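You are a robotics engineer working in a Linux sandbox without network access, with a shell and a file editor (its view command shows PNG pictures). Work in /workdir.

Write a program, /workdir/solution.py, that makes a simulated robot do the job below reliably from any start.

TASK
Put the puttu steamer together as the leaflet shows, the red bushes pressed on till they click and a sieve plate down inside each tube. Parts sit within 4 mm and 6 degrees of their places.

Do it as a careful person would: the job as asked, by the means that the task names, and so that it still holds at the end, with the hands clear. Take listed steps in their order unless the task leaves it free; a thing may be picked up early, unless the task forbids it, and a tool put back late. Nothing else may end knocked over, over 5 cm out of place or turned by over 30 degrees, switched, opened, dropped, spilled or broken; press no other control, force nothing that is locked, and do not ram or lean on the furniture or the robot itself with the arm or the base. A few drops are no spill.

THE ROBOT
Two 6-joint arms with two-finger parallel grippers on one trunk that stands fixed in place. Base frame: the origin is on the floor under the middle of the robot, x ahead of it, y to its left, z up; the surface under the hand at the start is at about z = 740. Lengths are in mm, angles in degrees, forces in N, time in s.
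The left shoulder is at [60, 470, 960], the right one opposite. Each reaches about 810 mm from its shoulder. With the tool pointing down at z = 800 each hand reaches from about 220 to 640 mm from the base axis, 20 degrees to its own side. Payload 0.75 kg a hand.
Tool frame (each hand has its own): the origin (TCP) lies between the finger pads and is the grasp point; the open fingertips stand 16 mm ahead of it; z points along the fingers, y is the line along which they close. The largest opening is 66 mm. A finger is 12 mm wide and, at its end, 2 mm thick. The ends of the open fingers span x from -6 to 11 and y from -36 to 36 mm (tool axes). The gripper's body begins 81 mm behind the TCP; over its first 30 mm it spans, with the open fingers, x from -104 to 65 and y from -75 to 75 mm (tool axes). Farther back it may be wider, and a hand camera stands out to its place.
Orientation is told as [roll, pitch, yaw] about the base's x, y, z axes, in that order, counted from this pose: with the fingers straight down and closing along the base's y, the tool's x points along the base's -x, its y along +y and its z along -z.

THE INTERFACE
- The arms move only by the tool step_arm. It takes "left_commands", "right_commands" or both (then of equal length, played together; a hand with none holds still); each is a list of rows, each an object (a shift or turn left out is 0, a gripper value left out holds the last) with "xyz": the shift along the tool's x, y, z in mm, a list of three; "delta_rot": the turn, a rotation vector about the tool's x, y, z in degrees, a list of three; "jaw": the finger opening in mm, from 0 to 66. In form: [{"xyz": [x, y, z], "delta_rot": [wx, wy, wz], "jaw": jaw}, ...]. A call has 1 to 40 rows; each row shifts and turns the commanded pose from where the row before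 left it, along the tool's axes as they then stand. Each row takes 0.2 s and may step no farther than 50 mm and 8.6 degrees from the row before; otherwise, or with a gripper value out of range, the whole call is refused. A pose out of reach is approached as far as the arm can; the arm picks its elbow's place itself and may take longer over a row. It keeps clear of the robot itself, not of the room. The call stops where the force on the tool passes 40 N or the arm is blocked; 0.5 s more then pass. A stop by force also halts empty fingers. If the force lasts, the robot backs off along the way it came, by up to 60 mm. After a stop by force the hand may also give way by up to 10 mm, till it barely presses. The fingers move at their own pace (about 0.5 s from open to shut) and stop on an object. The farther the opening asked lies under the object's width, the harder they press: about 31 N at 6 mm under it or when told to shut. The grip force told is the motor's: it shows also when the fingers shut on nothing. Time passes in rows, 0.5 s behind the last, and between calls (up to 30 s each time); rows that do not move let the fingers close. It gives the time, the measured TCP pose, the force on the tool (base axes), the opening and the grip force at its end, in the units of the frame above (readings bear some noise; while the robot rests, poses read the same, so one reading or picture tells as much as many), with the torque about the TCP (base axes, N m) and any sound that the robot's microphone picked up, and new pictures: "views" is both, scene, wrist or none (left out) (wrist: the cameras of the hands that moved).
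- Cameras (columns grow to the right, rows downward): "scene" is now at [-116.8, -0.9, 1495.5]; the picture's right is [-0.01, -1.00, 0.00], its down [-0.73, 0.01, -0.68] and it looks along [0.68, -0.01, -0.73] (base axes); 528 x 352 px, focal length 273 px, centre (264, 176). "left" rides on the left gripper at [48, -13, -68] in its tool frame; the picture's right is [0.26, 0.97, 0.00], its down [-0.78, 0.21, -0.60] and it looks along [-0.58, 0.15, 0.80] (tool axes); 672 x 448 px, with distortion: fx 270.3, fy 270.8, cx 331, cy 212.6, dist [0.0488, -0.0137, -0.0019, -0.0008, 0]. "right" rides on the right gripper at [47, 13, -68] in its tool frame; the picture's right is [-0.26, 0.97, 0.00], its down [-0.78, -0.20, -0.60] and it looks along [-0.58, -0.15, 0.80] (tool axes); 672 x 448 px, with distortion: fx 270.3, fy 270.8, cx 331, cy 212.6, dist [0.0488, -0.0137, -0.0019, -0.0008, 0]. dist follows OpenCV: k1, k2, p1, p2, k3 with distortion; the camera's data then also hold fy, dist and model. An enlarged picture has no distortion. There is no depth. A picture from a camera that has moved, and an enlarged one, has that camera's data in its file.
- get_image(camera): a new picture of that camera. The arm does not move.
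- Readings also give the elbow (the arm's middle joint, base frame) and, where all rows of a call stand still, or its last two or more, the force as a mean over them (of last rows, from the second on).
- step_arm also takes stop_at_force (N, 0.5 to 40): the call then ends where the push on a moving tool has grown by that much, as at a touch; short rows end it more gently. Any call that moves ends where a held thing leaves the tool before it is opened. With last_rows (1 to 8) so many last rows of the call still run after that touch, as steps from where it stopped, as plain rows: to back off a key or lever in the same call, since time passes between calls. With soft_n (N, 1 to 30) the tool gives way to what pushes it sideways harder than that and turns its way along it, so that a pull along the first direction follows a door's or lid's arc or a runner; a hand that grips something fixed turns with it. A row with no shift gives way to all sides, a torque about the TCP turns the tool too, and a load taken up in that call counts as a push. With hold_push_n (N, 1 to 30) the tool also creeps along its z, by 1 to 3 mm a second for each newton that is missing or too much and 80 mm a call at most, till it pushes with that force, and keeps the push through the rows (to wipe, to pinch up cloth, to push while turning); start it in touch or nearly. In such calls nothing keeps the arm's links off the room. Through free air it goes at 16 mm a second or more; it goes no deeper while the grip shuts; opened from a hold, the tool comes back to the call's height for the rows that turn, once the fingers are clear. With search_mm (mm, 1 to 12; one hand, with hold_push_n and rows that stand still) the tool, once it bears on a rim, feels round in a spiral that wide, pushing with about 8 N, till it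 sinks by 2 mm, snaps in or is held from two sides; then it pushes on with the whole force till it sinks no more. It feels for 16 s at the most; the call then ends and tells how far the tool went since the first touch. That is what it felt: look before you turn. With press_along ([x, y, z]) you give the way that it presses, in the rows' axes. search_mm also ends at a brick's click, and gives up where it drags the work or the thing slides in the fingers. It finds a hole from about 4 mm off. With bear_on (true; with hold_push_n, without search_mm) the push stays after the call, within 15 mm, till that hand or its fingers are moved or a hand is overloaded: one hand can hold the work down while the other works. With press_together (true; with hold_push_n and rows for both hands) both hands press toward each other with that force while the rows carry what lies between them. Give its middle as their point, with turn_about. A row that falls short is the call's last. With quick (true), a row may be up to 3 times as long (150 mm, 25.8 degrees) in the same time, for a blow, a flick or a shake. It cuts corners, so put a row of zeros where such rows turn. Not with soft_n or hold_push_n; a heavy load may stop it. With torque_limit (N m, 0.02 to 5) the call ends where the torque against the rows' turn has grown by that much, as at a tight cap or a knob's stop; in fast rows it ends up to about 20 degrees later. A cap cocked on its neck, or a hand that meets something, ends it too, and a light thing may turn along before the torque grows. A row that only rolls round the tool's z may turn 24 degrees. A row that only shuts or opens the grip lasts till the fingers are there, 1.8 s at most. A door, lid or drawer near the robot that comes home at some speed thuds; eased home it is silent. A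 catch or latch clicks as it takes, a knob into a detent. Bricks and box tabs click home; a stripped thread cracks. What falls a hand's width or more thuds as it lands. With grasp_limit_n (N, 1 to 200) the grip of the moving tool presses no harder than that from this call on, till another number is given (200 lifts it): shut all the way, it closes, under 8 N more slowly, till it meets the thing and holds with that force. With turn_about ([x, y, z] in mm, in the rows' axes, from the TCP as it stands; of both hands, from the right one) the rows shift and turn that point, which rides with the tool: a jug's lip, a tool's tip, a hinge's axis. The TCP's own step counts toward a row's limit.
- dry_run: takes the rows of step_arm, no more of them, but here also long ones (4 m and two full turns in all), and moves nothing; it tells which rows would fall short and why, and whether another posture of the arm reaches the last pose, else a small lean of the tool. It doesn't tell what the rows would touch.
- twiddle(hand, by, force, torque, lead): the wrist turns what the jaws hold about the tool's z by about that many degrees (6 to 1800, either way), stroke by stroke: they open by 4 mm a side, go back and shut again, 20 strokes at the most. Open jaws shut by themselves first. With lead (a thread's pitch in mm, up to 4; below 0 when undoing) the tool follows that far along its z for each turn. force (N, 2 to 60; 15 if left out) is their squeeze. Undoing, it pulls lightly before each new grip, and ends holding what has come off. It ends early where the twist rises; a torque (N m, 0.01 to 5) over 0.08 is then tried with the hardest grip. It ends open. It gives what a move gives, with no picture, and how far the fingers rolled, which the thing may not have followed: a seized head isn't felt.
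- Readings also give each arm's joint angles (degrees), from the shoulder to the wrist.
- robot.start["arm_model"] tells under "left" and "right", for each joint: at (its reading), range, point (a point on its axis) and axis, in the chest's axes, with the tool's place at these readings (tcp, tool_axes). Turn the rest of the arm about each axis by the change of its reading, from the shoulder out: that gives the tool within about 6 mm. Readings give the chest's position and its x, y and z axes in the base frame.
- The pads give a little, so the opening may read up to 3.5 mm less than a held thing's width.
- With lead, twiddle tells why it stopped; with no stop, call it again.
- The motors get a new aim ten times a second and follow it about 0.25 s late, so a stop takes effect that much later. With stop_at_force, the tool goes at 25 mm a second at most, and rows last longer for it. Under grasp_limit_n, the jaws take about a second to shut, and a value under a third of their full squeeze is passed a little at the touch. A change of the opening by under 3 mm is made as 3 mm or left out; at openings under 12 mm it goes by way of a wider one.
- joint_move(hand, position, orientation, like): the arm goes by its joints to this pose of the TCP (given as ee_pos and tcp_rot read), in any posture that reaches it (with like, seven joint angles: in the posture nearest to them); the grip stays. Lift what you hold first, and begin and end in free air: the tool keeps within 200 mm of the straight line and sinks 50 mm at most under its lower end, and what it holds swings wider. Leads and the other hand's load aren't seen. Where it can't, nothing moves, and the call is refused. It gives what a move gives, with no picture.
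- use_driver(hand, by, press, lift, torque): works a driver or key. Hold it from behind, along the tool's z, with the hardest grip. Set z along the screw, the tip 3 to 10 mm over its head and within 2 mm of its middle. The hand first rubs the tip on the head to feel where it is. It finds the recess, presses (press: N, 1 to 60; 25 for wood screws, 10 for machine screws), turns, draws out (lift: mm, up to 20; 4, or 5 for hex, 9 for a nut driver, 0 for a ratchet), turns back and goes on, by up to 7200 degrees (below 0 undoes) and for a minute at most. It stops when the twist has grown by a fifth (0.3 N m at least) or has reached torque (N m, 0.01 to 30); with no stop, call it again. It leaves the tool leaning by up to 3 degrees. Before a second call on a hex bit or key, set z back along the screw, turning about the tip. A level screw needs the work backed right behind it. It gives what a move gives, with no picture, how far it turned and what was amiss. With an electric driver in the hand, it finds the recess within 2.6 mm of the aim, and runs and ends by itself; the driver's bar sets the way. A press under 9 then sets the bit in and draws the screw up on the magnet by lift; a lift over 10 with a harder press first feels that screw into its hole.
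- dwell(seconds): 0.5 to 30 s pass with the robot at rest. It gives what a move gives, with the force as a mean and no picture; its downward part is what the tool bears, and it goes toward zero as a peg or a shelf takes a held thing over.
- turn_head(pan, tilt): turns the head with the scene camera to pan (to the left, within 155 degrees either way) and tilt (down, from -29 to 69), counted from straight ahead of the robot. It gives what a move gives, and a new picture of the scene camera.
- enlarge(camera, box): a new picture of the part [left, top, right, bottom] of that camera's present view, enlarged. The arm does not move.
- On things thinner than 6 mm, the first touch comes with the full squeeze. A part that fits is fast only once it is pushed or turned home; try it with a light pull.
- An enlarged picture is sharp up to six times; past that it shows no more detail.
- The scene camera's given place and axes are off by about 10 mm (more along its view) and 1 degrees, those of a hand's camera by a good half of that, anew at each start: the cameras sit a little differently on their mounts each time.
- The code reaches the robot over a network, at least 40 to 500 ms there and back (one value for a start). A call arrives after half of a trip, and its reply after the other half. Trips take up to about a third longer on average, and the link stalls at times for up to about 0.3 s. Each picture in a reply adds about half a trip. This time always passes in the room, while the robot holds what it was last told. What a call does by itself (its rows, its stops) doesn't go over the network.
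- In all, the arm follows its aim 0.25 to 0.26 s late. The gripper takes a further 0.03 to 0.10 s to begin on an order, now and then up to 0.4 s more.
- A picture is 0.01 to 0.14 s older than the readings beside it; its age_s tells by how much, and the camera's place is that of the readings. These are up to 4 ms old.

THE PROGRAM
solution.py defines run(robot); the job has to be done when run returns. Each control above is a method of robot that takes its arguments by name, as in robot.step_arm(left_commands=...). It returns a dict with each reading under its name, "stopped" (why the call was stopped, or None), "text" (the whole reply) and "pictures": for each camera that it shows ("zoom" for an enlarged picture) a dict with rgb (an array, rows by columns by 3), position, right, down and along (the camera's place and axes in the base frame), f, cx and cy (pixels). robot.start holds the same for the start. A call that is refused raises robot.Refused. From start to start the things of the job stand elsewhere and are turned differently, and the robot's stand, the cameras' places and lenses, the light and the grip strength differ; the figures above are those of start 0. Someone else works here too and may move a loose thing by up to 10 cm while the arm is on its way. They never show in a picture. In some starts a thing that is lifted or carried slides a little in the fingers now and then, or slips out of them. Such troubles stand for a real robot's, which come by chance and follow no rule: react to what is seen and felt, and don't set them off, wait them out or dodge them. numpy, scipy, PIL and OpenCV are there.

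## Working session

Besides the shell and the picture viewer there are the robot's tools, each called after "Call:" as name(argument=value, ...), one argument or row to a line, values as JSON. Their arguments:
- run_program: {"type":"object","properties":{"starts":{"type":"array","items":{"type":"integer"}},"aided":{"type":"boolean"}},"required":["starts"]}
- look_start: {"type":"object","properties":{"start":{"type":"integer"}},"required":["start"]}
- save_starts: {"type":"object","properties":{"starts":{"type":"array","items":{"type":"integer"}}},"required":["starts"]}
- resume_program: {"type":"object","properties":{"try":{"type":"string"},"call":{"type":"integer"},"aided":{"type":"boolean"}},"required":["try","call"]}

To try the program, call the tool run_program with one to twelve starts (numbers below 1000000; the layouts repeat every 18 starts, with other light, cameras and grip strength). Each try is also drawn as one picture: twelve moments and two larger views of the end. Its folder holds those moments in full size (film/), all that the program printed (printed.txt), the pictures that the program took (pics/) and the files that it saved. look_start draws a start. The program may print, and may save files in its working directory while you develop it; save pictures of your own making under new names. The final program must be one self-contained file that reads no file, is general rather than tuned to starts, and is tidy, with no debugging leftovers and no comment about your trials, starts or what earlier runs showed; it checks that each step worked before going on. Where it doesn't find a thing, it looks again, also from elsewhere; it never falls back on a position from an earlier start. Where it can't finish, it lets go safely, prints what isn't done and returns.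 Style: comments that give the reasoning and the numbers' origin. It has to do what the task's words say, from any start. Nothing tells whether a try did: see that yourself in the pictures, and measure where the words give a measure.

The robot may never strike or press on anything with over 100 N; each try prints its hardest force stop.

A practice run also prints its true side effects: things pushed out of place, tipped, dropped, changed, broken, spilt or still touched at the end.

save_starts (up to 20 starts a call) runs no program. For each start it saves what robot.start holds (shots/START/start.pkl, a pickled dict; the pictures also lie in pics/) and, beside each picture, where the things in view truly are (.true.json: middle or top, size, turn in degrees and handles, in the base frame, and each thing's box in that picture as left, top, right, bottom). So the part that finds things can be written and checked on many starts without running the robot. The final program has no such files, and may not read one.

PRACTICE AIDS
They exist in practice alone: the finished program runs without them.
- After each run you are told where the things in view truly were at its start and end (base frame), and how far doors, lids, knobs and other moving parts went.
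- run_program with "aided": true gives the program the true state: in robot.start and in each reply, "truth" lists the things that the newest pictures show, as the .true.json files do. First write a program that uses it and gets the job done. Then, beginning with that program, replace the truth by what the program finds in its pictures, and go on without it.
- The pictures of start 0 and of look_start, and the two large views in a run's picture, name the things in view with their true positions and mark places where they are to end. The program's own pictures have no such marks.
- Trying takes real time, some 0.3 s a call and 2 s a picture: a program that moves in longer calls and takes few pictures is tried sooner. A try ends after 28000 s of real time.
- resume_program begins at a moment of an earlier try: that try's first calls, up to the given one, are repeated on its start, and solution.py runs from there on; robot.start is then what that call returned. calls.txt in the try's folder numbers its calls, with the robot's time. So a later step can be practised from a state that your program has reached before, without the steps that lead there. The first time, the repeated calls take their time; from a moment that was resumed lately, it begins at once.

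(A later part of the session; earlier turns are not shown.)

```bash
cd /workdir/dev; cat src/60_arm.py src/70_survey.py
```

```text
# -------------------------------------------------------------------------------------- moving

class Arm:
    """Moves one arm. Its methods take and give true poses, as the scene has them calibrated."""

    # The soft joints follow their commands with friction. Each stays put while its command is
    # within PLAY of it, apart from a droop under the weight; both were read off slow sweeps.
    PLAY = np.array([0.13, 0.95, 0.35, 0.15, 0.2, 0.15])
    DROOP = np.array([0, -1.1, -0.2, 0, -0.3, 0])
    # In N m per radian, from the force that the robot read while it pressed.
    STIFFNESS = np.array([200, 200, 200, 60, 100, 10])
    HELD_UP = 3.5  # in free air the closed loop follows within 3 mm

    def __init__(self, body, side):
        self.body, self.side, self.scene = body, side, body.scene
        self.grip = self.scene.grips[side]
        self.aim = None  # the commanded pose in the robot's own terms, where it is known
        self.droop = self.DROOP
        self.held, self.misses = None, 0  # the part in the hand, and how often it was offered up
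        self.trying, self.failed = None, []  # the tool pose aimed at, and those that did not work

    def tool(self, joints=None):
        joints = self.body.joints[self.side] if joints is None else joints
        return self.scene.tools[self.side].pose({self.side: joints})

    def joints_for(self, tool):
        """The joint readings at which the tool truly has this pose."""
        joints = wanted = read_joints(self.side, tool)
        for _ in range(3):
            joints = joints + wanted - read_joints(self.side, self.tool(joints))
        return joints

    def planner(self, jaw=None, without=(), loaded=True):
        """A planner for the arm as it is now, with what it holds."""
        body, load = self.body, None
        if self.held and loaded:
            load = outline_balls(self.held.shape)
            load[:, :3] = carry(self.in_hand(), load[:, :3])
        obstacles = Obstacles(self.scene, body.joints, body.jaws, self.side, [self.held, *without])
        return Planner(self, obstacles, body.jaws[self.side] if jaw is None else jaw, load)

    def in_hand(self):
        """The held part's pose in the tool frame."""
        return self.grip.local @ self.held.local

    def grips(self, part):
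        """Whether the jaws read that part's width, give or take the 3.5 mm that the pads yield."""
        return abs(self.body.jaws[self.side] - HANDLING[part.shape.name].width) < 3.5

    def play(self, rows, **options):
        """Plays rows, in calls of the 40 that one may have. Raises Trouble at a stop or a slip."""
        for first in range(0, len(rows), 40):
            reply = self.body.call(self.body.robot.step_arm,
                                   **{f"{self.side}_commands": rows[first:first + 40]}, **options)
            if reply["stopped"] or "out of reach" in reply["text"]:
                self.aim = None
                raise Trouble(f"the {self.side} arm stopped: {reply['stopped'] or 'out of reach'}")
            if self.held and not self.grips(self.held):
                self.aim = None
                raise Trouble(f"the {self.held.shape.name} slipped out of the fingers")

    def anchor(self):
        """Rows count from the commanded pose, which no reading tells; a joint move sets it."""
        self.aim = read_tool(self.side, self.body.joints[self.side] + self.droop)
        angles = Rotation.from_matrix(self.aim[:3, :3] @ FINGERS_DOWN).as_euler("xyz", True)
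        self.body.call(self.body.robot.joint_move, hand=self.side,
                       position=self.aim[:3, 3].tolist(), orientation=angles.tolist(),
                       like=self.body.postures[self.side])  # any other would swing the hand round

    def command(self, postures):
        """Commands the joints through these readings."""
        if self.aim is None:
            self.anchor()
        rows = []
        for joints in postures:
            aim = read_tool(self.side, joints + self.droop)
            move = inverse(self.aim) @ aim
            shift, spin = move[:3, 3], turn_vector(move[:3, :3])
            # A row may turn by 8.6 degrees; 32 mm in its 0.2 s is a gentle pace for a load.
            count = int(max(np.linalg.norm(shift) / 32, np.linalg.norm(spin) / 8.4)) + 1
            rows += [{"xyz": (shift @ turn(spin * n / count) / count).tolist(),
                      "delta_rot": (spin / count).tolist()} for n in range(count)]
            self.aim = aim
        self.play(rows)

    def travel(self, goal, margin=30):
        planner, start = self.planner(), self.tool()
        tools = planner.way(start, goal, margin) or planner.way(start, goal, 0.6 * margin)
        if not tools:
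            raise Trouble(f"no free way for the {self.side} arm")
        self.command([self.joints_for(tool) for tool in tools])

    def track(self, tool, point, gain=0.6):
        """One step in closed loop to a pose nearby: each joint is commanded past its goal by its
        play, and what it then lacks is laid to its droop. Gives the error of the tool's point."""
        before, wanted = self.body.joints[self.side], self.joints_for(tool)
        posture = wanted + self.PLAY * np.clip((wanted - before) / 0.1, -1, 1)
        self.command([posture])
        expected = np.clip(before, posture - self.PLAY, posture + self.PLAY)
        droop = self.droop + gain * (expected - self.body.joints[self.side])
        self.droop = np.clip(droop, self.DROOP - 2.5, self.DROOP + 2.5)  # more is not the weight's
        trace("track", self, tool, point, before, wanted, posture)
        return carry(self.tool(), point) - carry(tool, point)

    def height_over(self, tool, point):
        return (carry(self.tool(), point) - carry(tool, point))[2]

    def close_in(self, tool, point, gate, within):
        """Lowers the tool till it is gate over a pose, and point within so much of the vertical.
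        Steps that all go down keep the shoulder on one side of its play, where it follows well."""
        height, extra = self.height_over(tool, point), 0
        while extra < 6:
            extra += height <= gate
            height -= 0.4 if extra else np.clip(0.3 * (height - gate), 2, 20)
            error = self.track(raised(tool, height), point)
            if height <= gate and np.hypot(*error[:2]) < within:
                break
        return height

    def sink(self, tool, point, heights):
        """Goes on down through these heights till the tool is held up. Gives the height it has.
        A joint that merely sticks comes loose when the step is repeated."""
        for height in heights:
            if all(self.track(raised(tool, height), point, gain=0.35)[2] > self.HELD_UP
                   for _ in range(3)):
                break
        return self.height_over(tool, point)

    def push(self, touch, point, force):
        """From the posture touch, presses a point of the tool straight down. Each joint is
        commanded as far as its share of the load takes; a plain shift would also push sideways."""
        heights = [carry(self.tool(touch + step), point)[2] for step in 0.01 * np.eye(7, 6)]
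        levers = np.degrees(np.subtract(heights[:6], heights[6]) / 0.01) / 1000  # m per radian
        give = np.degrees(-force * levers / self.STIFFNESS)
        self.command([touch + give + self.PLAY * np.clip(give / 0.3, -1, 1)] * 2)

    def rise(self, height):
        """Straight up, slowly at first while the joints turn round in their play."""
        start, risen = self.tool(), 0
        while risen < height:
            risen = min(risen + np.clip(risen, 4, 20), height)
            self.track(raised(start, risen), 0 * Z)

    def set_jaw(self, opening, **options):
        self.play([{"jaw": float(opening)}], **options)

    def park(self):
        """High beside the table, out of the head camera's view and of the other arm's way."""
        goal = tool_at((250, 0.96 * SHOULDERS[self.side][1], 1130), 0, 0)
        if np.linalg.norm(self.tool()[:3, 3] - goal[:3, 3]) > 60:
            self.travel(goal, margin=50)

    def viewpoint(self, target, distance, swing, tilt):
        """The tool pose from which the hand camera has target just beyond the fingertips."""
        tool = tool_at(0 * Z, bearing(target - SHOULDERS[self.side]) + swing, tilt)
        seen = carry(tool @ self.scene.cameras[self.side].local, distance * unit(Z - 0.3 * Y))
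        return pose(target - seen) @ tool

    def face(self, points, distance):
        """Goes to where the hand camera has most of these points in sight, and the arm hides few
        of them from the head. Tells if it could."""
        body, scene, planner, options = self.body, self.scene, self.planner(), []
        for swing, tilt in product(range(-150, 151, 30), range(-30, 41, 14)):
            tool = self.viewpoint(points.mean(0), distance, swing, tilt)
            if planner.clear(tool, 40, slack=-5):
                joints = {**body.joints, self.side: self.joints_for(tool)}
                eyes = [scene.cameras[name].pose(joints)[:3, 3] for name in (self.side, "scene")]
                from_hand, from_head = (scene.hidden(joints, body.jaws, eye, points).mean()
                                        for eye in eyes)
                way = np.linalg.norm(joints[self.side] - body.joints[self.side])
                if from_hand < 0.75:
                    options.append((from_hand + from_head / 2 + way / 1000, tool))
        for _, tool in sorted(options, key=lambda option: option[0])[:3]:
            with suppress(Trouble):
                self.travel(tool, margin=40)
                return True
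        return False


class Body:
    """The robot's latest readings, its arms and its cameras."""

    def __init__(self, robot):
        self.robot, self.handled = robot, None  # the part that a click would come from
        self.note(robot.start)
        # Table and parts fill the head camera's picture from this tilt.
        reply = self.call(robot.turn_head, pan=0, tilt=45)
        pictures = {**robot.start["pictures"], **reply["pictures"]}
        self.scene = Scene(camera_pose(pictures["scene"]), {
            side: inverse(self.read_pose(robot.start, side)) @ camera_pose(pictures[side])
            for side in SIDES})
        self.lenses = {name: View(picture, name, self.joints, self.jaws)
                       for name, picture in pictures.items()}
        self.arms = {side: Arm(self, side) for side in SIDES}

    @staticmethod
    def read_pose(reply, side):
        rotation = Rotation.from_euler("xyz", reply[f"{side}_tcp_rot"], degrees=True).as_matrix()
        return pose(reply[f"{side}_ee_pos"], rotation @ FINGERS_DOWN)

    def note(self, reply):
        # The robot counts the right arm's joints mirrored; here both arms count like the left.
        self.joints = {side: read_joints(side, self.read_pose(reply, side)) for side in SIDES}
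        self.postures = {side: list(reply[f"{side}_joint angles"]) for side in SIDES}
        self.jaws = {side: reply[f"{side}_gripper_width"] for side in SIDES}

    def call(self, control, **arguments):
        try:
            reply = control(**arguments)
        except self.robot.Refused as refusal:
            raise Trouble(f"the robot refused: {refusal}") from refusal
        self.note(reply)
        if self.handled and any(word in str(reply.get("heard")) for word in ("snap", "click")):
            self.handled.clicked = True
        return reply

    def park(self):
        for arm in self.arms.values():
            arm.park()

    def box_around(self, camera, points):
        """The part of a camera's picture that shows these points, at most sixfold enlarged."""
        lens = self.lenses[camera]
        pixels = lens.project(carry(inverse(self.scene.cameras[camera].pose(self.joints)), points))
        half = lens.size / 2 * np.clip((np.ptp(pixels, axis=0) / lens.size).max(), 1 / 6, 1)
        middle = np.clip((pixels.min(0) + pixels.max(0)) / 2, half, lens.size - half)
        return [*(middle - half).tolist(), *(middle + half).tolist()]

    def picture(self, camera, box=None):
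        if box is None:
            return self.robot.get_image(camera=camera)["pictures"][camera]
        return self.robot.enlarge(camera=camera, box=box)["pictures"]["zoom"]

    def look(self, **wishes):
        """Views by camera name: of the given points, enlarged, or the whole picture for None."""
        self.call(self.robot.dwell, seconds=0.5)
        before = self.joints
        pictures = [self.picture(name, None if points is None else self.box_around(name, points))
                    for name, points in wishes.items()]
        # The arms creep for seconds after a move, so each picture gets readings in between.
        self.call(self.robot.dwell, seconds=0.5)
        views = []
        for number, (camera, picture) in enumerate(zip(wishes, pictures), start=1):
            share = number / (len(pictures) + 3)
            joints = {side: before[side] + share * (self.joints[side] - before[side])
                      for side in SIDES}
            views.append(View(picture, camera, joints, self.jaws))
        return views

    def table_view(self):
        """The head camera's picture, pieced together from fourfold enlargements of the table."""
        lens = self.lenses["scene"]
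        corners = list(product(TABLE_BOX[:2], TABLE_BOX[2:], [TABLE]))
        corners.append((650, 0, 1000))  # the top of the steamer, once it stands
        pixels = lens.project(carry(inverse(self.scene.cameras["scene"].pose()), np.array(corners)))
        width, height = (lens.size // 4).tolist()
        top = int(np.clip(pixels[:, 1].min(), 0, height))
        rows = min(int(np.ptp(pixels[:, 1]) / height) + 1, 3)
        tiles = [[self.picture("scene", [u, v, u + width, v + height])
                  for u in range(0, 4 * width, width)]
                 for v in range(top, top + rows * height, height)]
        whole = np.vstack([np.hstack([tile["rgb"] for tile in row]) for row in tiles])
        return View({**tiles[0][0], "rgb": whole}, "scene", self.joints, self.jaws)


# ---------------------------------------------------------------------------- finding the parts

TABLE_BOX = (190, 800, -620, 680)  # what either arm can reach of the table
SURE = 0.6  # the share of its edges that a part has to show to count as found


def is_behind_leaflet(scene, point):
    """Whether a point is under or behind the board, whose drawings look like parts there."""
    x, y, _ = carry(inverse(scene.of(LEAFLET)[0].pose()), point)
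    return x > -15 and abs(y) < BOARD_WIDTH / 2 + 15


def room_at(scene, points, without=None):
    """How far these points are from the parts on the table, as seen from above."""
    return min((cdist(points[:, :2], axis_of(part.shape, part.pose())[:, :2]).min()
                - size_of(part.shape)[0] for part in scene.loose() if part is not without),
               default=np.inf)


def candidates(scene, view, shape, box):
    """Where in the box the view seems to show that shape, as (share of its edges, place). Coarse
    scans come first; the best places of each are scanned again in steps of 1 mm."""
    step = 4 if view.camera == "scene" else 2.5  # in either about 2 px, the edge maps' leeway
    round_shape = shape._replace(patches=[one for one in shape.patches if one[0].at == MIDDLE])
    scans = [(round_shape, [0], shape.yaws, np.eye(4))]
    if shape.toppled and scene.known_table is not None:  # at first all parts stand
        scans.append((shape, range(0, 360, 5), (-3, -1.5, 0, 1.5, 3), shape.rest))
    for coarse_shape, yaws, turns, rest in scans:
        for share, place in scene.scan(view, coarse_shape, box, step, yaws, rest=rest)[:30]:
            if share > 0.6 * SURE:
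                spot = place @ inverse(rest)
                x, y = spot[:2, 3]
                yield from scene.scan(view, shape, (x - 6, x + 6, y - 6, y + 6), 1,
                                      bearing(spot[:, 0]) + np.array(turns), rest=rest)[:1]


def detect(scene, view, box, spread):
    """Adds to the scene those missing parts that the view shows in the box."""
    eye = scene.cameras[view.camera].pose(view.joints)[:3, 3]
    found = [(share, shape, place) for shape in scene.missing()
             for share, place in candidates(scene, view, shape, box) if share > SURE]
    # The surest first: one part's edges may pass for another's, on its place or behind it.
    for share, shape, place in sorted(found, key=lambda one: -one[0]):
        axis, radius = axis_of(shape, place), size_of(shape)[0]
        # The point that has to be in sight, and the room that is needed; parts may touch.
        shown, needed = (axis[3], -10) if lies(place) else (axis[-(shape is not SIEVE)], radius - 12)
        if (shape in scene.missing() and room_at(scene, axis) > needed
                and not is_behind_leaflet(scene, axis[3])
                and not scene.hidden(view.joints, view.jaws, eye, shown[None])[0]):
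            debug("detect", view.camera, shape.name, round(float(share), 2), place[:2, 3].round(), lies(place))
            Thing(scene, shape, place, on_table(spread, yaw=5 * (shape is not POT)))


def survey(body):
    """Finds leaflet and parts with the head camera, which is not yet calibrated."""
    body.park()
    overview, = body.look(scene=None)
    _, place = body.scene.scan(overview, LEAFLET, (450, 830, -400, 600), 8, LEAFLET.yaws)[0]
    Thing(body.scene, LEAFLET, place, on_table(30, yaw=5))
    view = body.table_view()
    detect(body.scene, view, TABLE_BOX, spread=30)
    return view


def seek_by_hand(body):
    """Sweeps the table with the hand cameras till no part is missing, beginning with the strip
    that the deck hides from the head."""
    for x, y in product((230, 400, 570), (570, 400, 230, 60, -110, -280, -450)):
        if not body.scene.missing():
            break
        arm = body.arms["left" if y > 0 else "right"]
        body.arms[other_side(arm.side)].park()
        if arm.face(np.array(list(product((x - 25, x + 25), (y - 60, y + 60), [TABLE + 10]))), 330):
            view, = body.look(**{arm.side: None})
            box = (max(x - 110, TABLE_BOX[0]), x + 110, y - 120, y + 120)
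            detect(body.scene, view, box, spread=4)
            body.scene.fit([view])


def forget_unseen(scene, sights, spared=None):
    """Drops the parts that should have shown in a fit and did not, unless they bear others."""
    for part in scene.loose() + scene.seated():
        if sights[part].gone and part is not spared and not scene.on(part):
            debug("unseen", part.shape.name, part.pose()[:2, 3].round(), sights[part])
            scene.forget(part)


def follow_pot(scene, view, lid):
    """The pot may have been moved with all that is on it: seeks it by the rim of its lid."""
    x, y, z = lid.pose()[:3, 3]
    share, place = scene.scan(view, LID._replace(patches=LID.patches[:1]),
                              (x - 120, x + 120, y - 120, y + 120), 4, height=z)[0]
    debug("pot moved", share, place[:3, 3] - (x, y, z))
    if share > 0.6 * SURE:  # tubes may hide a third of it
        moved = pose(place[:3, 3] - (x, y, z)) @ lid.parent.local
        scene.put(lid.parent, None, moved, on_table(4, yaw=10))


def calibration_poses(arm, count):
    """Poses from which the hand camera has several parts in sight, with the joints as far apart
    as may be, so that the error of each can be told from the others'."""
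    parts = np.array([thing.pose()[:3, 3] + 30 * Z for thing in arm.scene.things
                      if thing.shape is not LEAFLET])
    planner, lens, options = arm.planner(), arm.body.lenses[arm.side], []
    for target, distance, swing, tilt in product(parts, (240, 380), (-110, -50, 0, 50, 110),
                                                 (-30, -5, 25)):
        tool = arm.viewpoint(target, distance, swing, tilt)
        seen = carry(inverse(tool @ arm.scene.cameras[arm.side].local), parts)
        pixels = lens.project(seen)
        # The fingers fill the lower half of the picture, and far parts tell little.
        sights = (lens.inside(pixels) & (pixels[:, 1] < lens.centre[1]) & (seen[:, 2] > 0)
                  & (np.linalg.norm(seen, axis=1) < 520)).sum()
        if sights >= 3 and planner.clear(tool, 55, slack=-8):  # the arm may yet be 40 mm off
            options.append((sights, tool, arm.joints_for(tool) * (3, 2, 2, 1.5, 1.5, 0.7)))
    if not options:
        raise Trouble(f"the {arm.side} hand's camera has too few parts in reach")
    chosen = [max(options, key=lambda option: option[0])]
    while len(chosen) < count:
        chosen.append(max(options, key=lambda option: min(option[0], 6) ** 0.5 * min(
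            np.linalg.norm(option[2] - other[2]) for other in chosen)))
    return [tool for _, tool, _ in chosen]


def calibrate(body, table_view):
    """Finds the errors of the arms and cameras from ten views of the parts by each hand."""
    scene, views = body.scene, [table_view]
    start = scene.snapshot()
    scene.fit(views, search=False)
    for side, arm in body.arms.items():
        arm.set_jaw(OPEN)
        for tool in calibration_poses(arm, 10):
            with suppress(Trouble):  # the other poses will do
                arm.travel(tool, margin=50)
                views += body.look(**{side: None})
                scene.fit(views[-1:])
        arm.park()
    # The first views were weighed while the estimate was still far off; weigh all once more. Only
    # now are the cameras known well enough to tell the fingers' outline from their inner edges.
    forget_unseen(scene, scene.fit(views, fingers=True, since=start))
```

```bash
cd /workdir/dev; cat src/80_hands.py
```

```text
# -------------------------------------------------------------------------- taking and placing

# height: where on its axis a part is taken, by the point pad along the tool's z. width: what the
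# jaws read then. opening: for coming and going. force: the squeeze, light where it would squash.
# seat: its foot's height over that of the part it sits on. entry: how far over that it meets it.
Handling = namedtuple("Handling", "height pad width opening force seat entry")
HANDLING = {"lid": Handling(31, 4, 19.5, 40, 200, 72, 8),
            "bush": Handling(11.5, 9, 46.5, 60, 1.5, 12, 16),
            "tube": Handling(109, 4, 54.6, 66, 200, 0, 15),
            "sieve": Handling(107, 9, 11.5, 26, 200, 20, 105),
            "cap": Handling(33, 9, 17.1, 36, 200, 116, 9)}
PAD_X = 3.0  # the fingers' middle lies this far beside the tool's axis
FINGERTIP = np.array([6.0, 0, 16])
TILTS = (0, 6, 11, 15, 19, 25, 34, 43, 50, 55, 61, 70)
# To stand up a toppled part, the tilts at taking and at leaving it make a right angle between
# them. The tilts listed are those at leaving; either side of the hand may be the upper one.
RIGHTING_TILTS = (*range(-80, -20, 9), *range(26, 81, 9))
ASKEW = (4, 4, 8, 6, 6, 3)  # the spread of a part that has caught on the rim of its seat
Stance = namedtuple("Stance", "cost yaw")


class Seat(namedtuple("Seat", "base local")):
    """A place for a part: on another part, or on the table if base is None."""

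    def pose(self):
        return self.base.pose() @ self.local if self.base else self.local


def pad_of(shape, tilt):
    """The point of the tool that takes a part. A steep tilt is for reach, so it takes the tips."""
    return np.array([PAD_X, 0, HANDLING[shape.name].pad + 3.5 * (abs(tilt) > 50)])


def hold_at(point, height, tilt):
    """An upright part's pose in a tilted tool's frame, with point at that height on its axis."""
    return pose(point) @ inverse(tool_at(height * Z, 0, tilt))


def planned_hold(shape, tilt):
    return hold_at(pad_of(shape, tilt), HANDLING[shape.name].height, tilt)


def tool_for(place, hold, yaw):
    """The tool pose of that yaw that has the held part at place; the parts are round. A part on
    its side leaves no choice of yaw: the tool comes from above."""
    if lies(place):
        spin = bearing(-place[2]) - bearing(hold[2])
    else:
        spin = yaw - angles_of(place @ inverse(hold))[0]
    return place @ pose(rotation=turn(spin * Z)) @ inverse(hold)


def on_steamer(place):
    return place[2, 3] > TABLE + 50  # the lowest seat is the lid's, at 72


def entry_at(shape, place):
    """How far over that place a part is clear of what it stands on."""
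    return HANDLING[shape.name].entry if on_steamer(place) else 4


def best_stance(planner, place, hold, rise):
    """The yaw with which the hand best gets to place, and rise up from there."""
    arm, best = planner.arm, Stance(np.inf, None)
    toward = bearing(place[:3, 3] - SHOULDERS[arm.side])
    yaws = [toward] if lies(place) else range(0, 360, 15)
    for yaw in sorted(yaws, key=lambda yaw: abs(wrap(yaw - toward))):
        cost = (wrap(yaw - toward) / 100) ** 2
        if cost > best.cost:
            break
        tool = tool_for(place, hold, yaw)
        gaps = planner.gaps_over(tool, (0, rise / 2, rise))
        if gaps is not None and gaps.min() > -7:
            # The arm strays by about 2 mm, and by more near the ends of its joints' ranges.
            cost += (4 * np.exp(-gaps / 4) + 20 * np.exp(-gaps / 1.2)).sum()
            leeways = np.array([leeway(arm.joints_for(end)) for end in (tool, raised(tool, rise))])
            cost += (3 * np.exp(-leeways / 7) + 2 * np.maximum(-leeways, 0)).sum()
            for failed in arm.failed:  # keep some 40 mm or 20 degrees from what did not work
                apart = inverse(failed) @ tool
                apart = np.r_[apart[:3, 3] / 40, turn_vector(apart[:3, :3]) / 20]
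                cost += 8 * np.exp(-apart @ apart)
            if cost < best.cost:
                best = Stance(cost, yaw)
    return best


def stance_for(arm, part, place, tilts):
    """For each tilt, the best stance in which the arm takes or leaves the part at place."""
    planner = arm.planner(HANDLING[part.shape.name].opening, without=[part])
    return [best_stance(planner, place, planned_hold(part.shape, tilt),
                        entry_at(part.shape, place) + 50) for tilt in tilts]


def stance_costs(arm, part, place, tilts=TILTS):
    """The costs of those stances. A slight tilt is best, and a grip by the tips is less sure."""
    costs = [stance.cost for stance in stance_for(arm, part, place, tilts)]
    return costs + ((np.abs(tilts) - 10) / 35) ** 2 + (np.abs(tilts) > 50)


def free_spots(body, part, arms):
    """The best places on the table for a part that these arms are to handle. The table's edges
    are not known, so only the area among the places where parts stood at first is used."""
    scene, spots = body.scene, []
    for spot in np.array(list(product(range(270, 720, 30), range(-450, 600, 30), [TABLE]))):
        room = room_at(scene, spot[None], without=part) - size_of(part.shape)[0]
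        if (room > 25 and not is_behind_leaflet(scene, spot)
                and cv2.pointPolygonTest(scene.known_table, spot[:2].tolist(), True) > -15):
            reach = max(np.linalg.norm((spot - SHOULDERS[arm.side])[:2]) for arm in arms)
            spots.append((min(room, 70) - 0.5 * max(reach - 540, 0), pose(spot)))
    return [place for _, place in sorted(spots, key=lambda spot: -spot[0])[:6]]


def routes_to(body, parts, seat):
    """The ways of standing parts to the seat, each as its cost and its first leg. A part is left
    with the tilt it was taken with. If no arm can do both, it is first left on the table: for the
    other arm, or for another tilt."""
    arms, detour = list(body.arms.values()), 5  # the price of one more taking and leaving
    leaves = [stance_costs(arm, parts[0], seat.pose()) for arm in arms]
    routes, second = [], np.argmin(np.min(leaves, axis=1))
    for part in parts:
        takes = [stance_costs(arm, part, part.pose()) for arm in arms]
        routes += [(cost, part, arm, tilt, seat) for arm, take, leave in zip(arms, takes, leaves)
                   for tilt, cost in zip(TILTS, take + leave)]
        first = np.argmin(np.min(takes, axis=1))
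        if min(route[0] for route in routes) > takes[first].min() + leaves[second].min() + detour:
            for place in free_spots(body, part, (arms[first], arms[second])):
                onward = (stance_costs(arms[second], part, place) + leaves[second]).min()
                costs = takes[first] + stance_costs(arms[first], part, place) + detour + onward
                routes += [(cost, part, arms[first], tilt, Seat(None, place))
                           for tilt, cost in zip(TILTS, costs)]
    return routes


def routes_upright(body, parts):
    """The ways to stand up one of these toppled parts on the table."""
    routes = []
    for part, arm in product(parts, body.arms.values()):
        takes = stance_costs(arm, part, part.pose(), RIGHTING_TILTS)
        tilts, takes = np.compress(takes < np.inf, RIGHTING_TILTS), takes[takes < np.inf]
        for place in free_spots(body, part, [arm]):
            routes += [(cost, part, arm, tilt, Seat(None, place))
                       for tilt, cost in zip(tilts, takes + stance_costs(arm, part, place, tilts))]
    return routes


def choose_route(body, shape, seat):
    """The first leg of the best way of a part to the seat, as (part, arm, tilt, goal). One that
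    lies askew on the steamer goes first; toppled ones go last, when there is more room."""
    parts = [part for part in body.scene.loose() if part.shape is shape]
    astray = [part for part in parts if on_steamer(part.pose())]
    standing = astray or [part for part in parts if not lies(part.pose())]
    routes = routes_to(body, standing, seat) if standing else routes_upright(body, parts)
    cost, *leg = min(routes, key=lambda route: route[0], default=[np.inf])
    if cost == np.inf:
        raise Trouble(f"neither arm can bring a {shape.name} to its place")
    debug("route", leg[0].shape.name, leg[0].pose()[:2, 3].round(), "LYING" * int(lies(leg[0].pose())), round(cost, 1), leg[1].side, leg[2],
          leg[3].pose()[:3, 3].round())
    return leg


def hover_over(arm, tool, lowest):
    """Goes over a tool pose, as low as the arm may travel."""
    planner, arm.trying = arm.planner(), tool
    height = next((height for height in np.arange(lowest, lowest + 160, 12)
                   if planner.clear(raised(tool, height), planner.margins(22), slack=5)), lowest)
    arm.travel(raised(tool, height))


def room_around(place):
    """The corners of a box that holds the tallest part at that place, and its neighbours."""
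    return place[:3, 3] + np.array(list(product((-70, 70), (-90, 90), (-10, 150))))


def points_on(part):
    return carry(part.pose(), outline_balls(part.shape)[:, :3])


def inspect(body, arm, part, around, jump=None):
    """Measures anew what the arm's camera shows, and the head's around a place. The part may have
    slid in the hand, or else moved by jump. Gives the Sight of each thing."""
    scene = body.scene
    scene.loosen(scene.tools[arm.side], (0.4, 0.4, 0.4, 0.1, 0.1, 0.1))  # beyond the arm's model
    doubts = [(part, jump, part)] if jump else []
    if part is arm.held:
        scene.loosen(arm.grip, (0.8, 0.3, 0.8, 0.3, 0.8, 0.6))
        doubts = [(arm.grip, (6, 0.5, 6, 2, 8, 3), part)]
        if part.shape is BUSH:  # the pads give by 1 mm; the rest is the rubber's squash
            part.squash[1, 1] = min(1, (body.jaws[arm.side] + 1) / (2 * size_of(BUSH)[0]))
    # The pot slides easily, and all the rest with it.
    doubts += [(pot, on_table(8, yaw=4), lid) for pot in scene.of(POT) for lid in scene.on(pot)]
    sights = scene.fit_doubting(body.look(**{arm.side: None, "scene": room_around(around)}), doubts)
    trace("inspect", body, part, sights)
    return sights


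def lose(scene, part):
    scene.forget(part)
    raise Trouble(f"the {part.shape.name} is not where it was")


def approach(body, arm, part, tool, lowest):
    """Hovers over a tool pose at a loose part, and measures where that part now is."""
    arm.set_jaw(OPEN)
    hover_over(arm, tool, lowest)
    body.scene.loosen(part, on_table(2, yaw=2))
    sight = inspect(body, arm, part, part.pose(), jump=on_table(10, yaw=10))[part]
    if sight.due < 40 and arm.face(points_on(part), 230):
        sight = inspect(body, arm, part, part.pose())[part]
        hover_over(arm, tool, lowest)
    if sight.share < 0.45:
        lose(body.scene, part)


def take(body, arm, part, tilt):
    """Takes up a loose part, and measures how it lies in the hand."""
    scene, handling = body.scene, HANDLING[part.shape.name]
    hold, pad = planned_hold(part.shape, tilt), pad_of(part.shape, tilt)
    (_, yaw), = stance_for(arm, part, part.pose(), [tilt])
    radius, top = size_of(part.shape)
    # At entry the fingertips are level with its top; lift takes it well clear of where it stood.
    entry = (radius if lies(part.pose()) else top - handling.height) + FINGERTIP[2] - pad[2]
    lift = entry_at(part.shape, part.pose()) + 40
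    approach(body, arm, part, tool_for(part.pose(), hold, yaw), entry + 35)
    tool = tool_for(part.pose(), hold, yaw)
    arm.set_jaw(handling.opening)
    height = arm.close_in(tool, pad, entry + 3, within=1.5)
    sights = scene.fit(body.look(**{arm.side: None}))
    trace("inspect", body, part, sights)
    # Someone may have taken it from under the hand. From so near, few edges match in any case.
    if sights[part].gone and sights[part].share < 0.15:
        lose(scene, part)
    if arm.sink(tool, pad, np.linspace(height, 0, int(height / 3) + 2)[1:]) > 3.5:
        raise Trouble(f"the fingers met something over the {part.shape.name}")
    arm.set_jaw(0, grasp_limit_n=handling.force)
    debug("width", body.jaws[arm.side], "off", carry(inverse(arm.tool()), carry(tool, pad)) - pad)
    if not arm.grips(part):
        raise Trouble(f"the fingers missed the {part.shape.name}")
    # The closing fingers bring the part to their middle. All but the lid are round, and are told
    # with their y along the fingers' from now on.
    held = inverse(arm.tool() @ pose(pad)) @ part.pose()
    held[1, 3] -= carry(held, handling.height * Z)[1]
    if part.round:
        held = held @ pose(rotation=turn((bearing(held[1]) - 90) * Z))
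    scene.put(arm.grip, scene.tools[arm.side], pose(pad), (1, 0.7, 1, 0.5, 0.7, 0.7))
    scene.put(part, arm.grip, held, (0, 0, 0, 0, 0, 3))
    arm.held, arm.misses, part.clicked = part, 0, False
    arm.rise(lift)
    inspect(body, arm, part, part.pose(body.joints))


def stance_to_leave(arm, seat):
    shape, place = arm.held.shape, seat.pose()
    planner = arm.planner(HANDLING[shape.name].opening, loaded=False)
    return best_stance(planner, place, arm.in_hand(), entry_at(shape, place) + 45)


def leave(body, arm, seat, aside=(0, 0)):
    """Sets the held part down in its seat, aiming aside by so much along and across the hand."""
    part = body.handled = arm.held
    handling, name = HANDLING[part.shape.name], part.shape.name
    entry, yaw = entry_at(part.shape, seat.pose()), stance_to_leave(arm, seat).yaw
    if yaw is None:
        raise Trouble(f"the {arm.side} arm cannot set the {name} down as it holds it")
    hover_over(arm, tool_for(seat.pose(), arm.in_hand(), yaw), entry + 35)
    sights = inspect(body, arm, part, raised(seat.pose(), entry / 2))
    if seat.base and sights[seat.base].gone:
        raise Lost(f"the {seat.base.shape.name} is not where it was")
    tool = pose(turn(yaw * Z) @ (*aside, 0)) @ tool_for(seat.pose(), arm.in_hand(), yaw)
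    foot = arm.in_hand()[:3, 3]
    height = arm.close_in(tool, foot, entry + 4, within=0.7 if seat.base else 2)
    # Short steps where it meets the rim and the seat, longer ones between. A bush stops early.
    heights = np.r_[np.arange(height - 2.5, max(entry - 8, 0), -2.5), np.arange(entry - 12, 6, -6),
                    np.arange(np.clip(entry - 9, 0, 6), -5 + 4 * (part.shape is BUSH), -2.5)]
    height = arm.sink(tool, foot, heights)
    debug("rests at", round(height, 1))
    if height > np.clip(entry - 4, 4, 12):  # once past the rim, a part finds its way
        raise Trouble(f"the {name} stays {height:.0f} mm over its place")
    arm.held, part.squash = None, np.eye(4)
    put_in(body.scene, part, seat, part.pose(body.joints))
    arm.set_jaw(handling.opening)
    arm.rise(50)
    check_seated(body, arm, part)


def put_in(scene, part, seat, like):
    """Takes it that the part sits in the seat, turned about its axis as in the pose like."""
    spin = bearing((inverse(seat.pose()) @ like)[:, 0])
    spread = (1, 1, 0.5, 0.2, 0.2, 2) if seat.base else on_table(2, yaw=2)
    scene.put(part, seat.base, seat.local @ pose(rotation=turn(spin * Z)), spread)
    part.seat = seat


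def set_loose(scene, part):
    """Takes it that the part merely lies where it is, and has to be taken anew."""
    scene.put(part, None, part.pose(), ASKEW)
    part.home = False


def sits_right(part):
    """Whether a part is within the task's 4 mm and 6 degrees of its seat, less the measuring error.
    A bush that is yet to be pressed need only be on its nozzle."""
    off = inverse(part.seat.local) @ part.local
    debug("sits", part.shape.name, off[:3, 3], round(lean_of(off), 1))
    if part.shape is BUSH and not part.clicked:
        return np.hypot(*off[:2, 3]) < 3.5 and off[2, 3] < 9 and lean_of(off) < 12
    return np.linalg.norm(off[:3, 3]) < 3.5 and lean_of(off) < 4.5


def check_seated(body, arm, part):
    """Raises Trouble unless the pictures show the part in its seat. What seems amiss from where
    the hand is, is looked at once more from elsewhere."""
    scene, seat = body.scene, part.seat
    jump = ASKEW if seat.base else on_table(8, yaw=4)
    for again in (False, True):
        put_in(scene, part, seat, part.pose())
        if again:
            arm.face(points_on(part), 230)
        sight = inspect(body, arm, part, seat.pose(), jump)[part]
        if not sight.gone and (not seat.base or sits_right(part)):
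            return
    if sight.gone:
        lose(scene, part)
    set_loose(scene, part)
    raise Trouble(f"the {part.shape.name} does not sit right")


def press(body, bush):
    """Presses a bush home with a fingertip on either side of the nozzle, till it clicks."""
    seat, opening, options = bush.seat, 39, []  # the opening is midway across the rubber
    for arm in body.arms.values():
        planner = arm.planner(opening, without=[bush])
        way = np.linalg.norm(arm.tool()[:2, 3] - seat.pose()[:2, 3])
        for tilt in TILTS:
            hold = hold_at(FINGERTIP, size_of(BUSH)[1], tilt)
            cost, yaw = best_stance(planner, seat.pose(), hold, 40)
            options.append((cost + (tilt / 30) ** 2 + way / 300, arm, hold, yaw))
    _, arm, hold, yaw = min(options, key=lambda option: option[0])
    if yaw is None:
        raise Trouble("neither arm can press the bush")
    body.handled = bush
    body.arms[other_side(arm.side)].park()
    hover_over(arm, tool_for(seat.pose(), hold, yaw), 35)
    if inspect(body, arm, bush, seat.pose())[bush].gone:
        raise Lost("the bush is not where it was")
    tool = tool_for(seat.pose(), hold, yaw)
    arm.set_jaw(opening)
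    height = arm.close_in(tool, FINGERTIP, 9, within=1)
    arm.sink(tool, FINGERTIP, np.arange(height - 2.5, -3, -2.5))
    touch = body.joints[arm.side]
    for force in range(12, 37, 4):  # push fits take up to 30 N, and the robot stops at 40
        if not bush.clicked:
            arm.push(touch, FINGERTIP, force)
            debug("pressed", force, _R.last[arm.side + "_wrist_force"])
    arm.command([touch])
    arm.rise(50)
    body.scene.loosen(seat.base.parent, on_table(1, yaw=0.5))
    check_seated(body, arm, bush)
    if not bush.clicked:
        raise Trouble("the bush did not click")
```

```bash
cd /workdir/dev; cat src/90_run.py rec.py off.py strip.py
```

```text
# -------------------------------------------------------------------------------------- the job

# The leaflet's steps: which part goes on which, and where.
STEPS = ((LID, POT, [MIDDLE]), (BUSH, LID, NOZZLES), (TUBE, BUSH, [MIDDLE]),
         (SIEVE, TUBE, [MIDDLE]), (CAP, TUBE, [MIDDLE]))
# Where to aim when a part keeps landing on the rim of its seat, along and across the hand.
AIMS = ((0, 0), (0, 0), (2, 0), (-2, 0), (0, 2), (0, -2))
PATIENCE = 12  # moves and troubles per part: all the aims, a new grip, and some to spare


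def part_in(scene, shape, seat):
    return next((part for part in scene.on(seat.base) if part.shape is shape
                 and np.allclose(part.seat.local, seat.local)), None)


def next_step(scene):
    """The next shape and seat to be done, far seats first so that the near parts hide nothing."""
    for shape, base_shape, spots in STEPS:
        seats = [Seat(base, pose((*at, HANDLING[shape.name].seat)))
                 for base in scene.of(base_shape) for at in spots]
        seats.sort(key=lambda seat: (not part_in(scene, shape, seat), -seat.pose()[0, 3]))
        for seat in seats:
            part = part_in(scene, shape, seat)
            if not (part and part.home):
                return shape, seat
    return None


def arm_near(body, seat):
    return body.arms["left" if seat.pose()[1, 3] > 0 else "right"]


def seek_at_seat(body, shape, seat):
    """A part that slipped out over its seat may have landed in it, cocked on it, or beside it."""
    scene, (x, y, z), radius = body.scene, seat.pose()[:3, 3], size_of(shape)[0]
    view, = body.look(scene=np.vstack([room_around(seat.pose()), points_on(seat.base)]))
    taken = [other.pose()[:2, 3] for other in scene.seated() if other.shape is shape]
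    reach = 126 if shape is BUSH else 18  # only a bush finds room elsewhere on the lid
    box = (x - reach, x + reach, y - reach, y + reach)
    places = [place for _, place in scene.scan(view, shape, box, 1.5, shape.yaws, z + 2)
              if all(np.linalg.norm(place[:2, 3] - at) > 40 for at in taken)]
    if shape is SIEVE:  # only its knob shows, but the tube keeps its plate in the middle
        places = []
    # It may lean any way, with one side of its foot on a rim.
    leans = [np.eye(4)] + [pose(0.3 * radius * Z, turn(18 * turn(angle * Z)[:, 0]))
                           for angle in range(0, 360, 60) if shape is not LID]
    part = Thing(scene, shape, seat.pose(), np.zeros(6))
    put_in(scene, part, seat, seat.pose())
    # The head alone cannot tell higher from nearer, so a hand looks from another side.
    views, arm = [view], arm_near(body, seat)
    if arm.face(points_on(part), 260):
        views += body.look(**{arm.side: None})
    before, best = scene.snapshot(), (Sight(0, 0), None)
    for place, lean in product([seat.pose(), *places[:2]], leans):
        scene.restore(before)
        scene.put(part, seat.base, inverse(seat.base.pose()) @ place @ lean, ASKEW)
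        sight = scene.fit(views)[part]
        if sight.share > best[0].share + 0.03:
            best = sight, scene.snapshot()
    scene.restore(best[1] if best[0].share > 0.55 else before)
    debug("at seat?", shape.name, best[0], (inverse(seat.local) @ part.local)[:3, 3], lean_of(part.local))
    if best[0].share <= 0.55:
        scene.forget(part)
    elif not sits_right(part):
        set_loose(scene, part)


def seek(body):
    """Looks the table over with the head, and seeks what is missing then also with the hands.
    Tells if all parts are found."""
    scene = body.scene
    body.park()
    view = body.table_view()
    sights = scene.fit([view])
    for lid in scene.of(LID):
        if lid in scene.seated() and sights[lid].gone:
            follow_pot(scene, view, lid)
            sights = scene.fit([view])
    shape, seat = next_step(scene) or (None, None)
    forget_unseen(scene, sights, spared=seat and seat.base)  # a dropped part may be hiding that
    detect(scene, view, TABLE_BOX, spread=4)
    if shape in scene.missing() and not part_in(scene, shape, seat):
        seek_at_seat(body, shape, seat)
    forget_unseen(scene, scene.fit([view], search=False))
    detect(scene, view, TABLE_BOX, spread=4)
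    seek_by_hand(body)
    return not scene.missing()


def spot_for_held(body, arm):
    """The best place on the table for what the arm holds."""
    spots = [Seat(None, place) for arms in (body.arms.values(), [arm])
             for place in free_spots(body, arm.held, arms)]
    if not spots:
        raise Trouble("there is no room on the table")
    return spots[np.argmin([stance_to_leave(arm, spot).cost + 0.3 * rank
                            for rank, spot in enumerate(spots)])]


def advance(body, shape, seat):
    """Brings a part one move nearer to being home in the seat."""
    scene = body.scene
    arm = next((arm for arm in body.arms.values() if arm.held), None)
    part = arm.held if arm else part_in(scene, shape, seat)
    if arm:  # an earlier try at leaving it failed
        arm.misses += 1
        if part.shape is shape and arm.misses < len(AIMS) and stance_to_leave(arm, seat).cost < 25:
            leave(body, arm, seat, AIMS[arm.misses])
        else:
            leave(body, arm, spot_for_held(body, arm))
    elif not part:
        body.park()
        part, arm, tilt, goal = choose_route(body, shape, seat)
        take(body, arm, part, tilt)
        leave(body, arm, goal)
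    elif shape is BUSH and not part.clicked:
        press(body, part)
    else:  # it is in its seat, but was not checked there or has come into doubt
        body.park()
        check_seated(body, arm_near(body, seat), part)
    part.home = part in scene.seated() and (part.clicked or part.shape is not BUSH)
    for arm in body.arms.values():
        arm.trying = None


def review(body):
    """Looks the steamer over with the hands away. What seems off is to be checked once more."""
    scene, parts = body.scene, body.scene.seated()
    body.park()
    views = body.look(scene=np.vstack([room_around(part.pose()) for part in parts]))
    sights = scene.fit_doubting(views, [(part, ASKEW, part) for part in parts])
    debug("review", [(part.shape.name, round(sights[part].share, 2), int(sights[part].due)) for part in parts])
    for part in parts:
        part.home = not sights[part].gone and sits_right(part)


def recover(body, trouble):
    """Finds out what the hands still hold after a trouble, and draws them up."""
    print(trouble)
    debug("TROUBLE", trouble)
    with suppress(Trouble):
        body.call(body.robot.dwell, seconds=1)  # emptied fingers need the time to shut
        for arm in body.arms.values():
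            if arm.held and not arm.grips(arm.held):
                body.scene.forget(arm.held)
                arm.held = None
            tool, arm.trying = arm.trying, None
            if tool is not None:
                arm.failed.append(tool)
                if not arm.held:
                    arm.set_jaw(min(body.jaws[arm.side] + 15, OPEN))
                if np.linalg.norm(arm.tool()[:2, 3] - tool[:2, 3]) < 30:
                    arm.rise(40)


def assemble(body):
    """Works through the steps till all parts are home, or one of them has used up the patience."""
    scene, lost, most_home, idle = body.scene, False, 0, 0
    while idle < PATIENCE:
        try:
            if (lost or scene.missing()) and not (seek(body) or seek(body)):
                print(f"a {scene.missing()[0].name} is not found")
                return
            lost = False
            if scene.known_table is None:
                scene.known_table = cv2.convexHull(
                    np.float32([part.pose()[:2, 3] for part in scene.loose()]))
            if not next_step(scene):
                review(body)
            step = next_step(scene)
            if not step:
                return
            advance(body, *step)
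        except Trouble as trouble:
            lost = lost or isinstance(trouble, Lost)
            recover(body, trouble)
        home = sum(part.home for part in scene.seated())
        idle, most_home = (0, home) if home > most_home else (idle + 1, most_home)


def withdraw(body):
    """Puts down what is still held, and takes the hands away."""
    body.scene.wanted = ()  # a missing part must not keep the hands off the table now
    for arm, _ in product(body.arms.values(), range(3)):
        try:
            if arm.held:
                leave(body, arm, spot_for_held(body, arm))
            arm.park()
        except Trouble as trouble:
            recover(body, trouble)


def run(robot):
    body = Body(robot)
    try:
        calibrate(body, survey(body))
        seek_by_hand(body)
        assemble(body)
    except Trouble as trouble:
        recover(body, trouble)
    withdraw(body)
    home = [part.shape.name for part in body.scene.seated() if part.home]
    undone = [f"{shape.name} ({count - home.count(shape.name)} of {count})" for shape, count in KIT
              if shape is not POT and home.count(shape.name) < count]
    print("not in place: " + ", ".join(undone) if undone else "the steamer is put together")
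    report(body)




# ---- dev recorder
import pickle as _pk, time as _time
np.set_printoptions(precision=2,suppress=True,linewidth=200)
_LOG=[]; _R=None
class _Proxy:
    def __init__(s,r): s.r=r; s.start=r.start; s.Refused=r.Refused; s.n=0; s.truth=[]; s.t=0; s.tag=''; s.f=open('replies.txt','w')
    def __getattr__(s,name):
        def f(**k):
            s.n+=1; r=getattr(s.r,name)(**k); s.t=r.get('time_s',s.t)
            if r.get('truth'): s.truth=r['truth']; _LOG.append(('truth',s.n,r['truth']))
            import re
            for l in r['text'].split('\n'):
                if name not in('enlarge','get_image') and l and not re.match(r"(time_s|left_|right_|chest|head pan|left joints|right joints)",l): debug('>>',l[:300])
            if 'left_ee_pos' in r: s.last=r; s.f.write(f"{s.n} {name} t={s.t} "+' '.join(f"{h[0]}:{r[h+'_ee_pos']} F{r[h+'_wrist_force']} w{r[h+'_gripper_width']} g{r[h+'_grip_force']}" for h in SIDES)+'\n'); s.f.flush()
            return r
        return f
_init=View.__init__
def _vinit(s,picture,*a):
    _init(s,picture,*a); s.n=_R.n if _R else 0
    s.png=cv2.imencode('.png',picture['rgb'],[cv2.IMWRITE_PNG_COMPRESSION,1])[1].tobytes(); s.meta={k:v for k,v in picture.items() if k!='rgb'}
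View.__init__=_vinit
def _dump_view(v): return dict(png=v.png,meta=v.meta,camera=v.camera,joints=v.joints,jaws=v.jaws,n=v.n)
def _dump_scene(s):
    ix={id(f):i for i,f in enumerate(s.frames)}
    return dict(frames=[(ix.get(id(f.parent)),f.local,f.shape.name if isinstance(f,Thing) else None,f in s.things) for f in s.frames],cov=s.covariance.astype(np.float64).copy())
_NF=[0]; _IN=[0]
def _wrap(fn):
    def f(s,views,*a,**k):
        before=_dump_scene(s); _IN[0]+=1; out=fn(s,views,*a,**k); _IN[0]-=1
        if _R and not _IN[0]:
            _NF[0]+=1; _pk.dump(dict(before=before,after=_dump_scene(s),views=[_dump_view(v) for v in views],n=_R.n,truth=_R.truth),open(f'fit{_NF[0]:03d}.pkl','wb'))
        return out
    return f
Scene.fit=_wrap(Scene.fit); Scene.fit_doubting=_wrap(Scene.fit_doubting)
_TN={'steamer pot':'pot','nozzle lid':'lid','rubber bush':'bush','puttu tube':'tube','sieve plate':'sieve','vented cap':'cap','leaflet':'leaflet'}
_DF=open('debug.txt','w'); _TF=open('track.txt','w')
def debug(*a): print(f'[{_R.n}]',*a,file=_DF,flush=True)
def trace(kind,*a):
    if kind=='track':
        arm,tool,point,before,wanted,posture=a; due=carry(tool,point); e=carry(arm.tool(),point)-due; ac=unit(np.cross(Z,due-SHOULDERS[arm.side])); rad=np.cross(ac,Z); e=np.array([e@rad,e@ac,e[2]])
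        _LOG.append(('track',_R.n,arm.side,tool,point,e,before,wanted,read_joints(arm.side,arm.aim),arm.body.joints[arm.side],arm.droop,_R.tag))
        print(f"[{_R.n}]    z={due[2]:.1f} e",np.round(e,1),'droop',arm.droop,'F',_R.last[arm.side+'_wrist_force'][2],'w',arm.body.jaws[arm.side],file=_TF,flush=True)
    if kind=='inspect':
        body,part,counts=a; pot=body.scene.of(POT)[0]
        def rel(t):
            e,x=_err(body,t); g=_err(body,pot)[0]
            if g is not None: _G[0]=g
            return '' if e is None else f"err{np.round(e-_G[0],1)} true tilt {x.get('tilt')} foot {x.get('foot_top_z')}"
        debug(f'fit{_NF[0]}',part.shape.name,rel(part),f"lean {lean_of(part.pose(body.joints)):.1f} z {part.pose(body.joints)[2,3]:.1f}",'|',' '.join(f"{'*'*(f is part)}{f.shape.name}:{c[1]/c[0]:.2f}/{c[0]:.0f}" for f,c in counts.items() if c[0] and (f is part or c[1]/c[0]<0.5)))
_G=[0]
_cmd0=Arm.command
def _cmd(arm,postures):
    P=np.array([arm.body.joints[arm.side],*postures]); st=np.abs(np.diff(P,axis=0)).max(); mp=P[:,4].min()
    if st>22 or mp<12: debug('WRIST step',round(st),'min pitch',round(mp))
    try: _cmd0(arm,postures)
    finally:
        if arm.body.postures[arm.side][5]<0: debug('FLIPPED',arm.body.postures[arm.side])
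Arm.command=_cmd
def _err(body,t):
    P=t.pose(body.joints); c=carry(P,size_of(t.shape)[1]/2*Z); T=[x for x in _R.truth if _TN.get(x['name'])==t.shape.name]
    if not T: return None,None
    x=min(T,key=lambda x:np.linalg.norm(c-x['centre'])); return c-x['centre'],x
def report(body):
    for a in body.arms.values(): a.park()
    _R.get_image(camera='scene')
    debug('missing',[s.name for s in body.scene.missing()],'errs',' '.join(f"{t.shape.name}{np.round(_err(body,t)[0],1)}" for t in body.scene.things if t.shape is not LEAFLET and _err(body,t)[0] is not None))
    for h in SIDES: debug(h,'tool',body.scene.tools[h].local[:3,3]-LINKS[5],'cam',body.scene.cameras[h].local[:3,3])
_run=run
def run(robot):
    global _R
    _R=_Proxy(robot); t=_time.process_time()
    try: _run(_R)
    except Exception as e:
        import traceback; debug(traceback.format_exc()); print('EXC',repr(e))
    finally: _pk.dump(_LOG,open('log.pkl','wb')); print("cpu",round(_time.process_time()-t),"calls",_R.n,"MB",__import__("resource").getrusage(0).ru_maxrss//1024)
_MODE=[0]
def wrench(arm,tool,point,r):
    s=arm.side; _LOG.append(('wrench',_R.n,s,None if arm.aim is None else read_joints(s,arm.aim),arm.body.joints[s],r[s+'_wrist_force'],r[s+'_torque']))
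    debug('press e',np.round(carry(arm.tool(),point)-carry(tool,point),1),'rot',np.round(turn_vector(arm.tool()[:3,:3]@tool[:3,:3].T),1),'F',r[s+'_wrist_force'],'T',r[s+'_torque'],'w',arm.body.jaws[s],[k for k in r if not k.startswith(('left','right','chest','head','time'))] if _MODE[0]==2 else '')


try:
    import ctypes as _ct, glob as _gl, os as _os
    cv2.setNumThreads(1)
        _lib=_ct.CDLL(_l)
        for _n in ('scipy_openblas_set_num_threads64_','scipy_openblas_set_num_threads','openblas_set_num_threads'):
            if hasattr(_lib,_n): getattr(_lib,_n)(1)
except Exception as e: print('threads',e)
"""offline tools: load recorded fits, draw overlays"""
import glob,pickle,sys,os
exec(''.join(open(f).read() for f in sorted(glob.glob('/workdir/dev/src/*.py'))))
def debug(*a): print(*a)
def trace(*a): pass
np.set_printoptions(precision=2,suppress=True,linewidth=200)
SH={s.name:s for s in(POT,LID,BUSH,TUBE,SIEVE,CAP,LEAFLET)}
TN={'steamer pot':'pot','nozzle lid':'lid','rubber bush':'bush','puttu tube':'tube','sieve plate':'sieve','vented cap':'cap','leaflet':'leaflet'}
def mkview(d):
    rgb=cv2.imdecode(np.frombuffer(d['png'],np.uint8),1); v=View({**d['meta'],'rgb':rgb},d['camera'],d['joints'],d['jaws']); v.rgb=rgb; v.n=d['n']; return v
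def mkscene(d):
    s=Scene(np.eye(4),{h:np.eye(4) for h in SIDES})
    for p,l,name,live in d['frames'][len(s.frames):]:
        t=Thing(s,SH[name],l,np.zeros(6))
        if not live: s.things.remove(t)
    for f,(p,l,name,live) in zip(s.frames,d['frames']): f.parent=None if p is None else s.frames[p]; f.local=l
    s.covariance=d['cov'].copy(); return s
def rundir(r): return r if '/' in str(r) else glob.glob(f'/workdir/runs/*{r}')[-1]
def load(r,n,when='before'):
    d=pickle.load(open(f'{rundir(r)}/fit{n:03d}.pkl','rb')); return mkscene(d[when]),[mkview(v) for v in d['views']],d
def nfits(r): return len(glob.glob(rundir(r)+'/fit*.pkl'))
def overlay(s,v,k=1,fingers=False,crop=None):
    img=cv2.resize((255*(v.rgb[:,:,::-1]/255.)**0.75).astype(np.uint8),None,fx=k,fy=k,interpolation=cv2.INTER_CUBIC)
    for _,f,e,_ in s.sights([v],fingers) if s else ():
        o,w=v.nearest_edges(e,2)
        for p,a,b in zip(e.pixel,o,w): cv2.circle(img,tuple(np.round(((p+0.5)*k-0.5)*16).astype(int).tolist()),12,(0,255,0) if b>.4 and abs(a)<1 else (255,0,255),-1,cv2.LINE_AA,4)
    return img if crop is None else img[int(crop[1]*k):int(crop[3]*k),int(crop[0]*k):int(crop[2]*k)]
def sheet(ims,cols=3,w=None,out='/workdir/pics/a.png'):
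    w=w or ims[0].shape[1]; h=int(w*ims[0].shape[0]/ims[0].shape[1]); ims=[cv2.resize(i,(w,h),interpolation=cv2.INTER_AREA) for i in ims]
    while len(ims)%cols: ims.append(ims[0]*0)
    cv2.imwrite(out,np.vstack([np.hstack(ims[k:k+cols]) for k in range(0,len(ims),cols)]))
def truth0(r):
    T={}
    for e in pickle.load(open(rundir(r)+'/log.pkl','rb')):
        if e[0]=='truth':
            for t in e[2]: T.setdefault((TN.get(t['name']),tuple(t['centre'])),t)
    return T
def cs(c): return ' '.join(f"{getattr(getattr(f,'shape',0),'name','tip')}:{c[1]/c[0]:.2f}/{c[0]:.0f}" for f,c in c.items() if c[0])
def mkbody(r,n,when='after'):
    s,vs,d=load(r,n,when); b=object.__new__(Body); b.scene=s; b.joints=dict(vs[0].joints); b.jaws=dict(vs[0].jaws); b.arms={h:Arm(b,h) for h in SIDES}
    for t in s.things:
        for a in b.arms.values():
            if t.parent is a.grip: a.held=t
    s.known_table=cv2.convexHull(np.float32([t.pose()[:2,3] for t in load(r,24)[0].things if t.shape is not LEAFLET and t.parent is None]))
    return b
import ast,re
p='/workdir/solution.py'; s=open(p).read(); L=s.split('\n'); drop=set()
for n in ast.walk(ast.parse(s)):
    if isinstance(n,ast.Expr) and isinstance(n.value,ast.Call) and getattr(n.value.func,'id','') in('debug','trace','report'):
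        drop|=set(range(n.lineno-1,n.end_lineno))
s='\n'.join(l for i,l in enumerate(L) if i not in drop).rstrip('\n')+'\n'
assert not re.search(r'\b(debug|trace|report|_R)\b',s)
ast.parse(s); open(p,'w').write(s)
```

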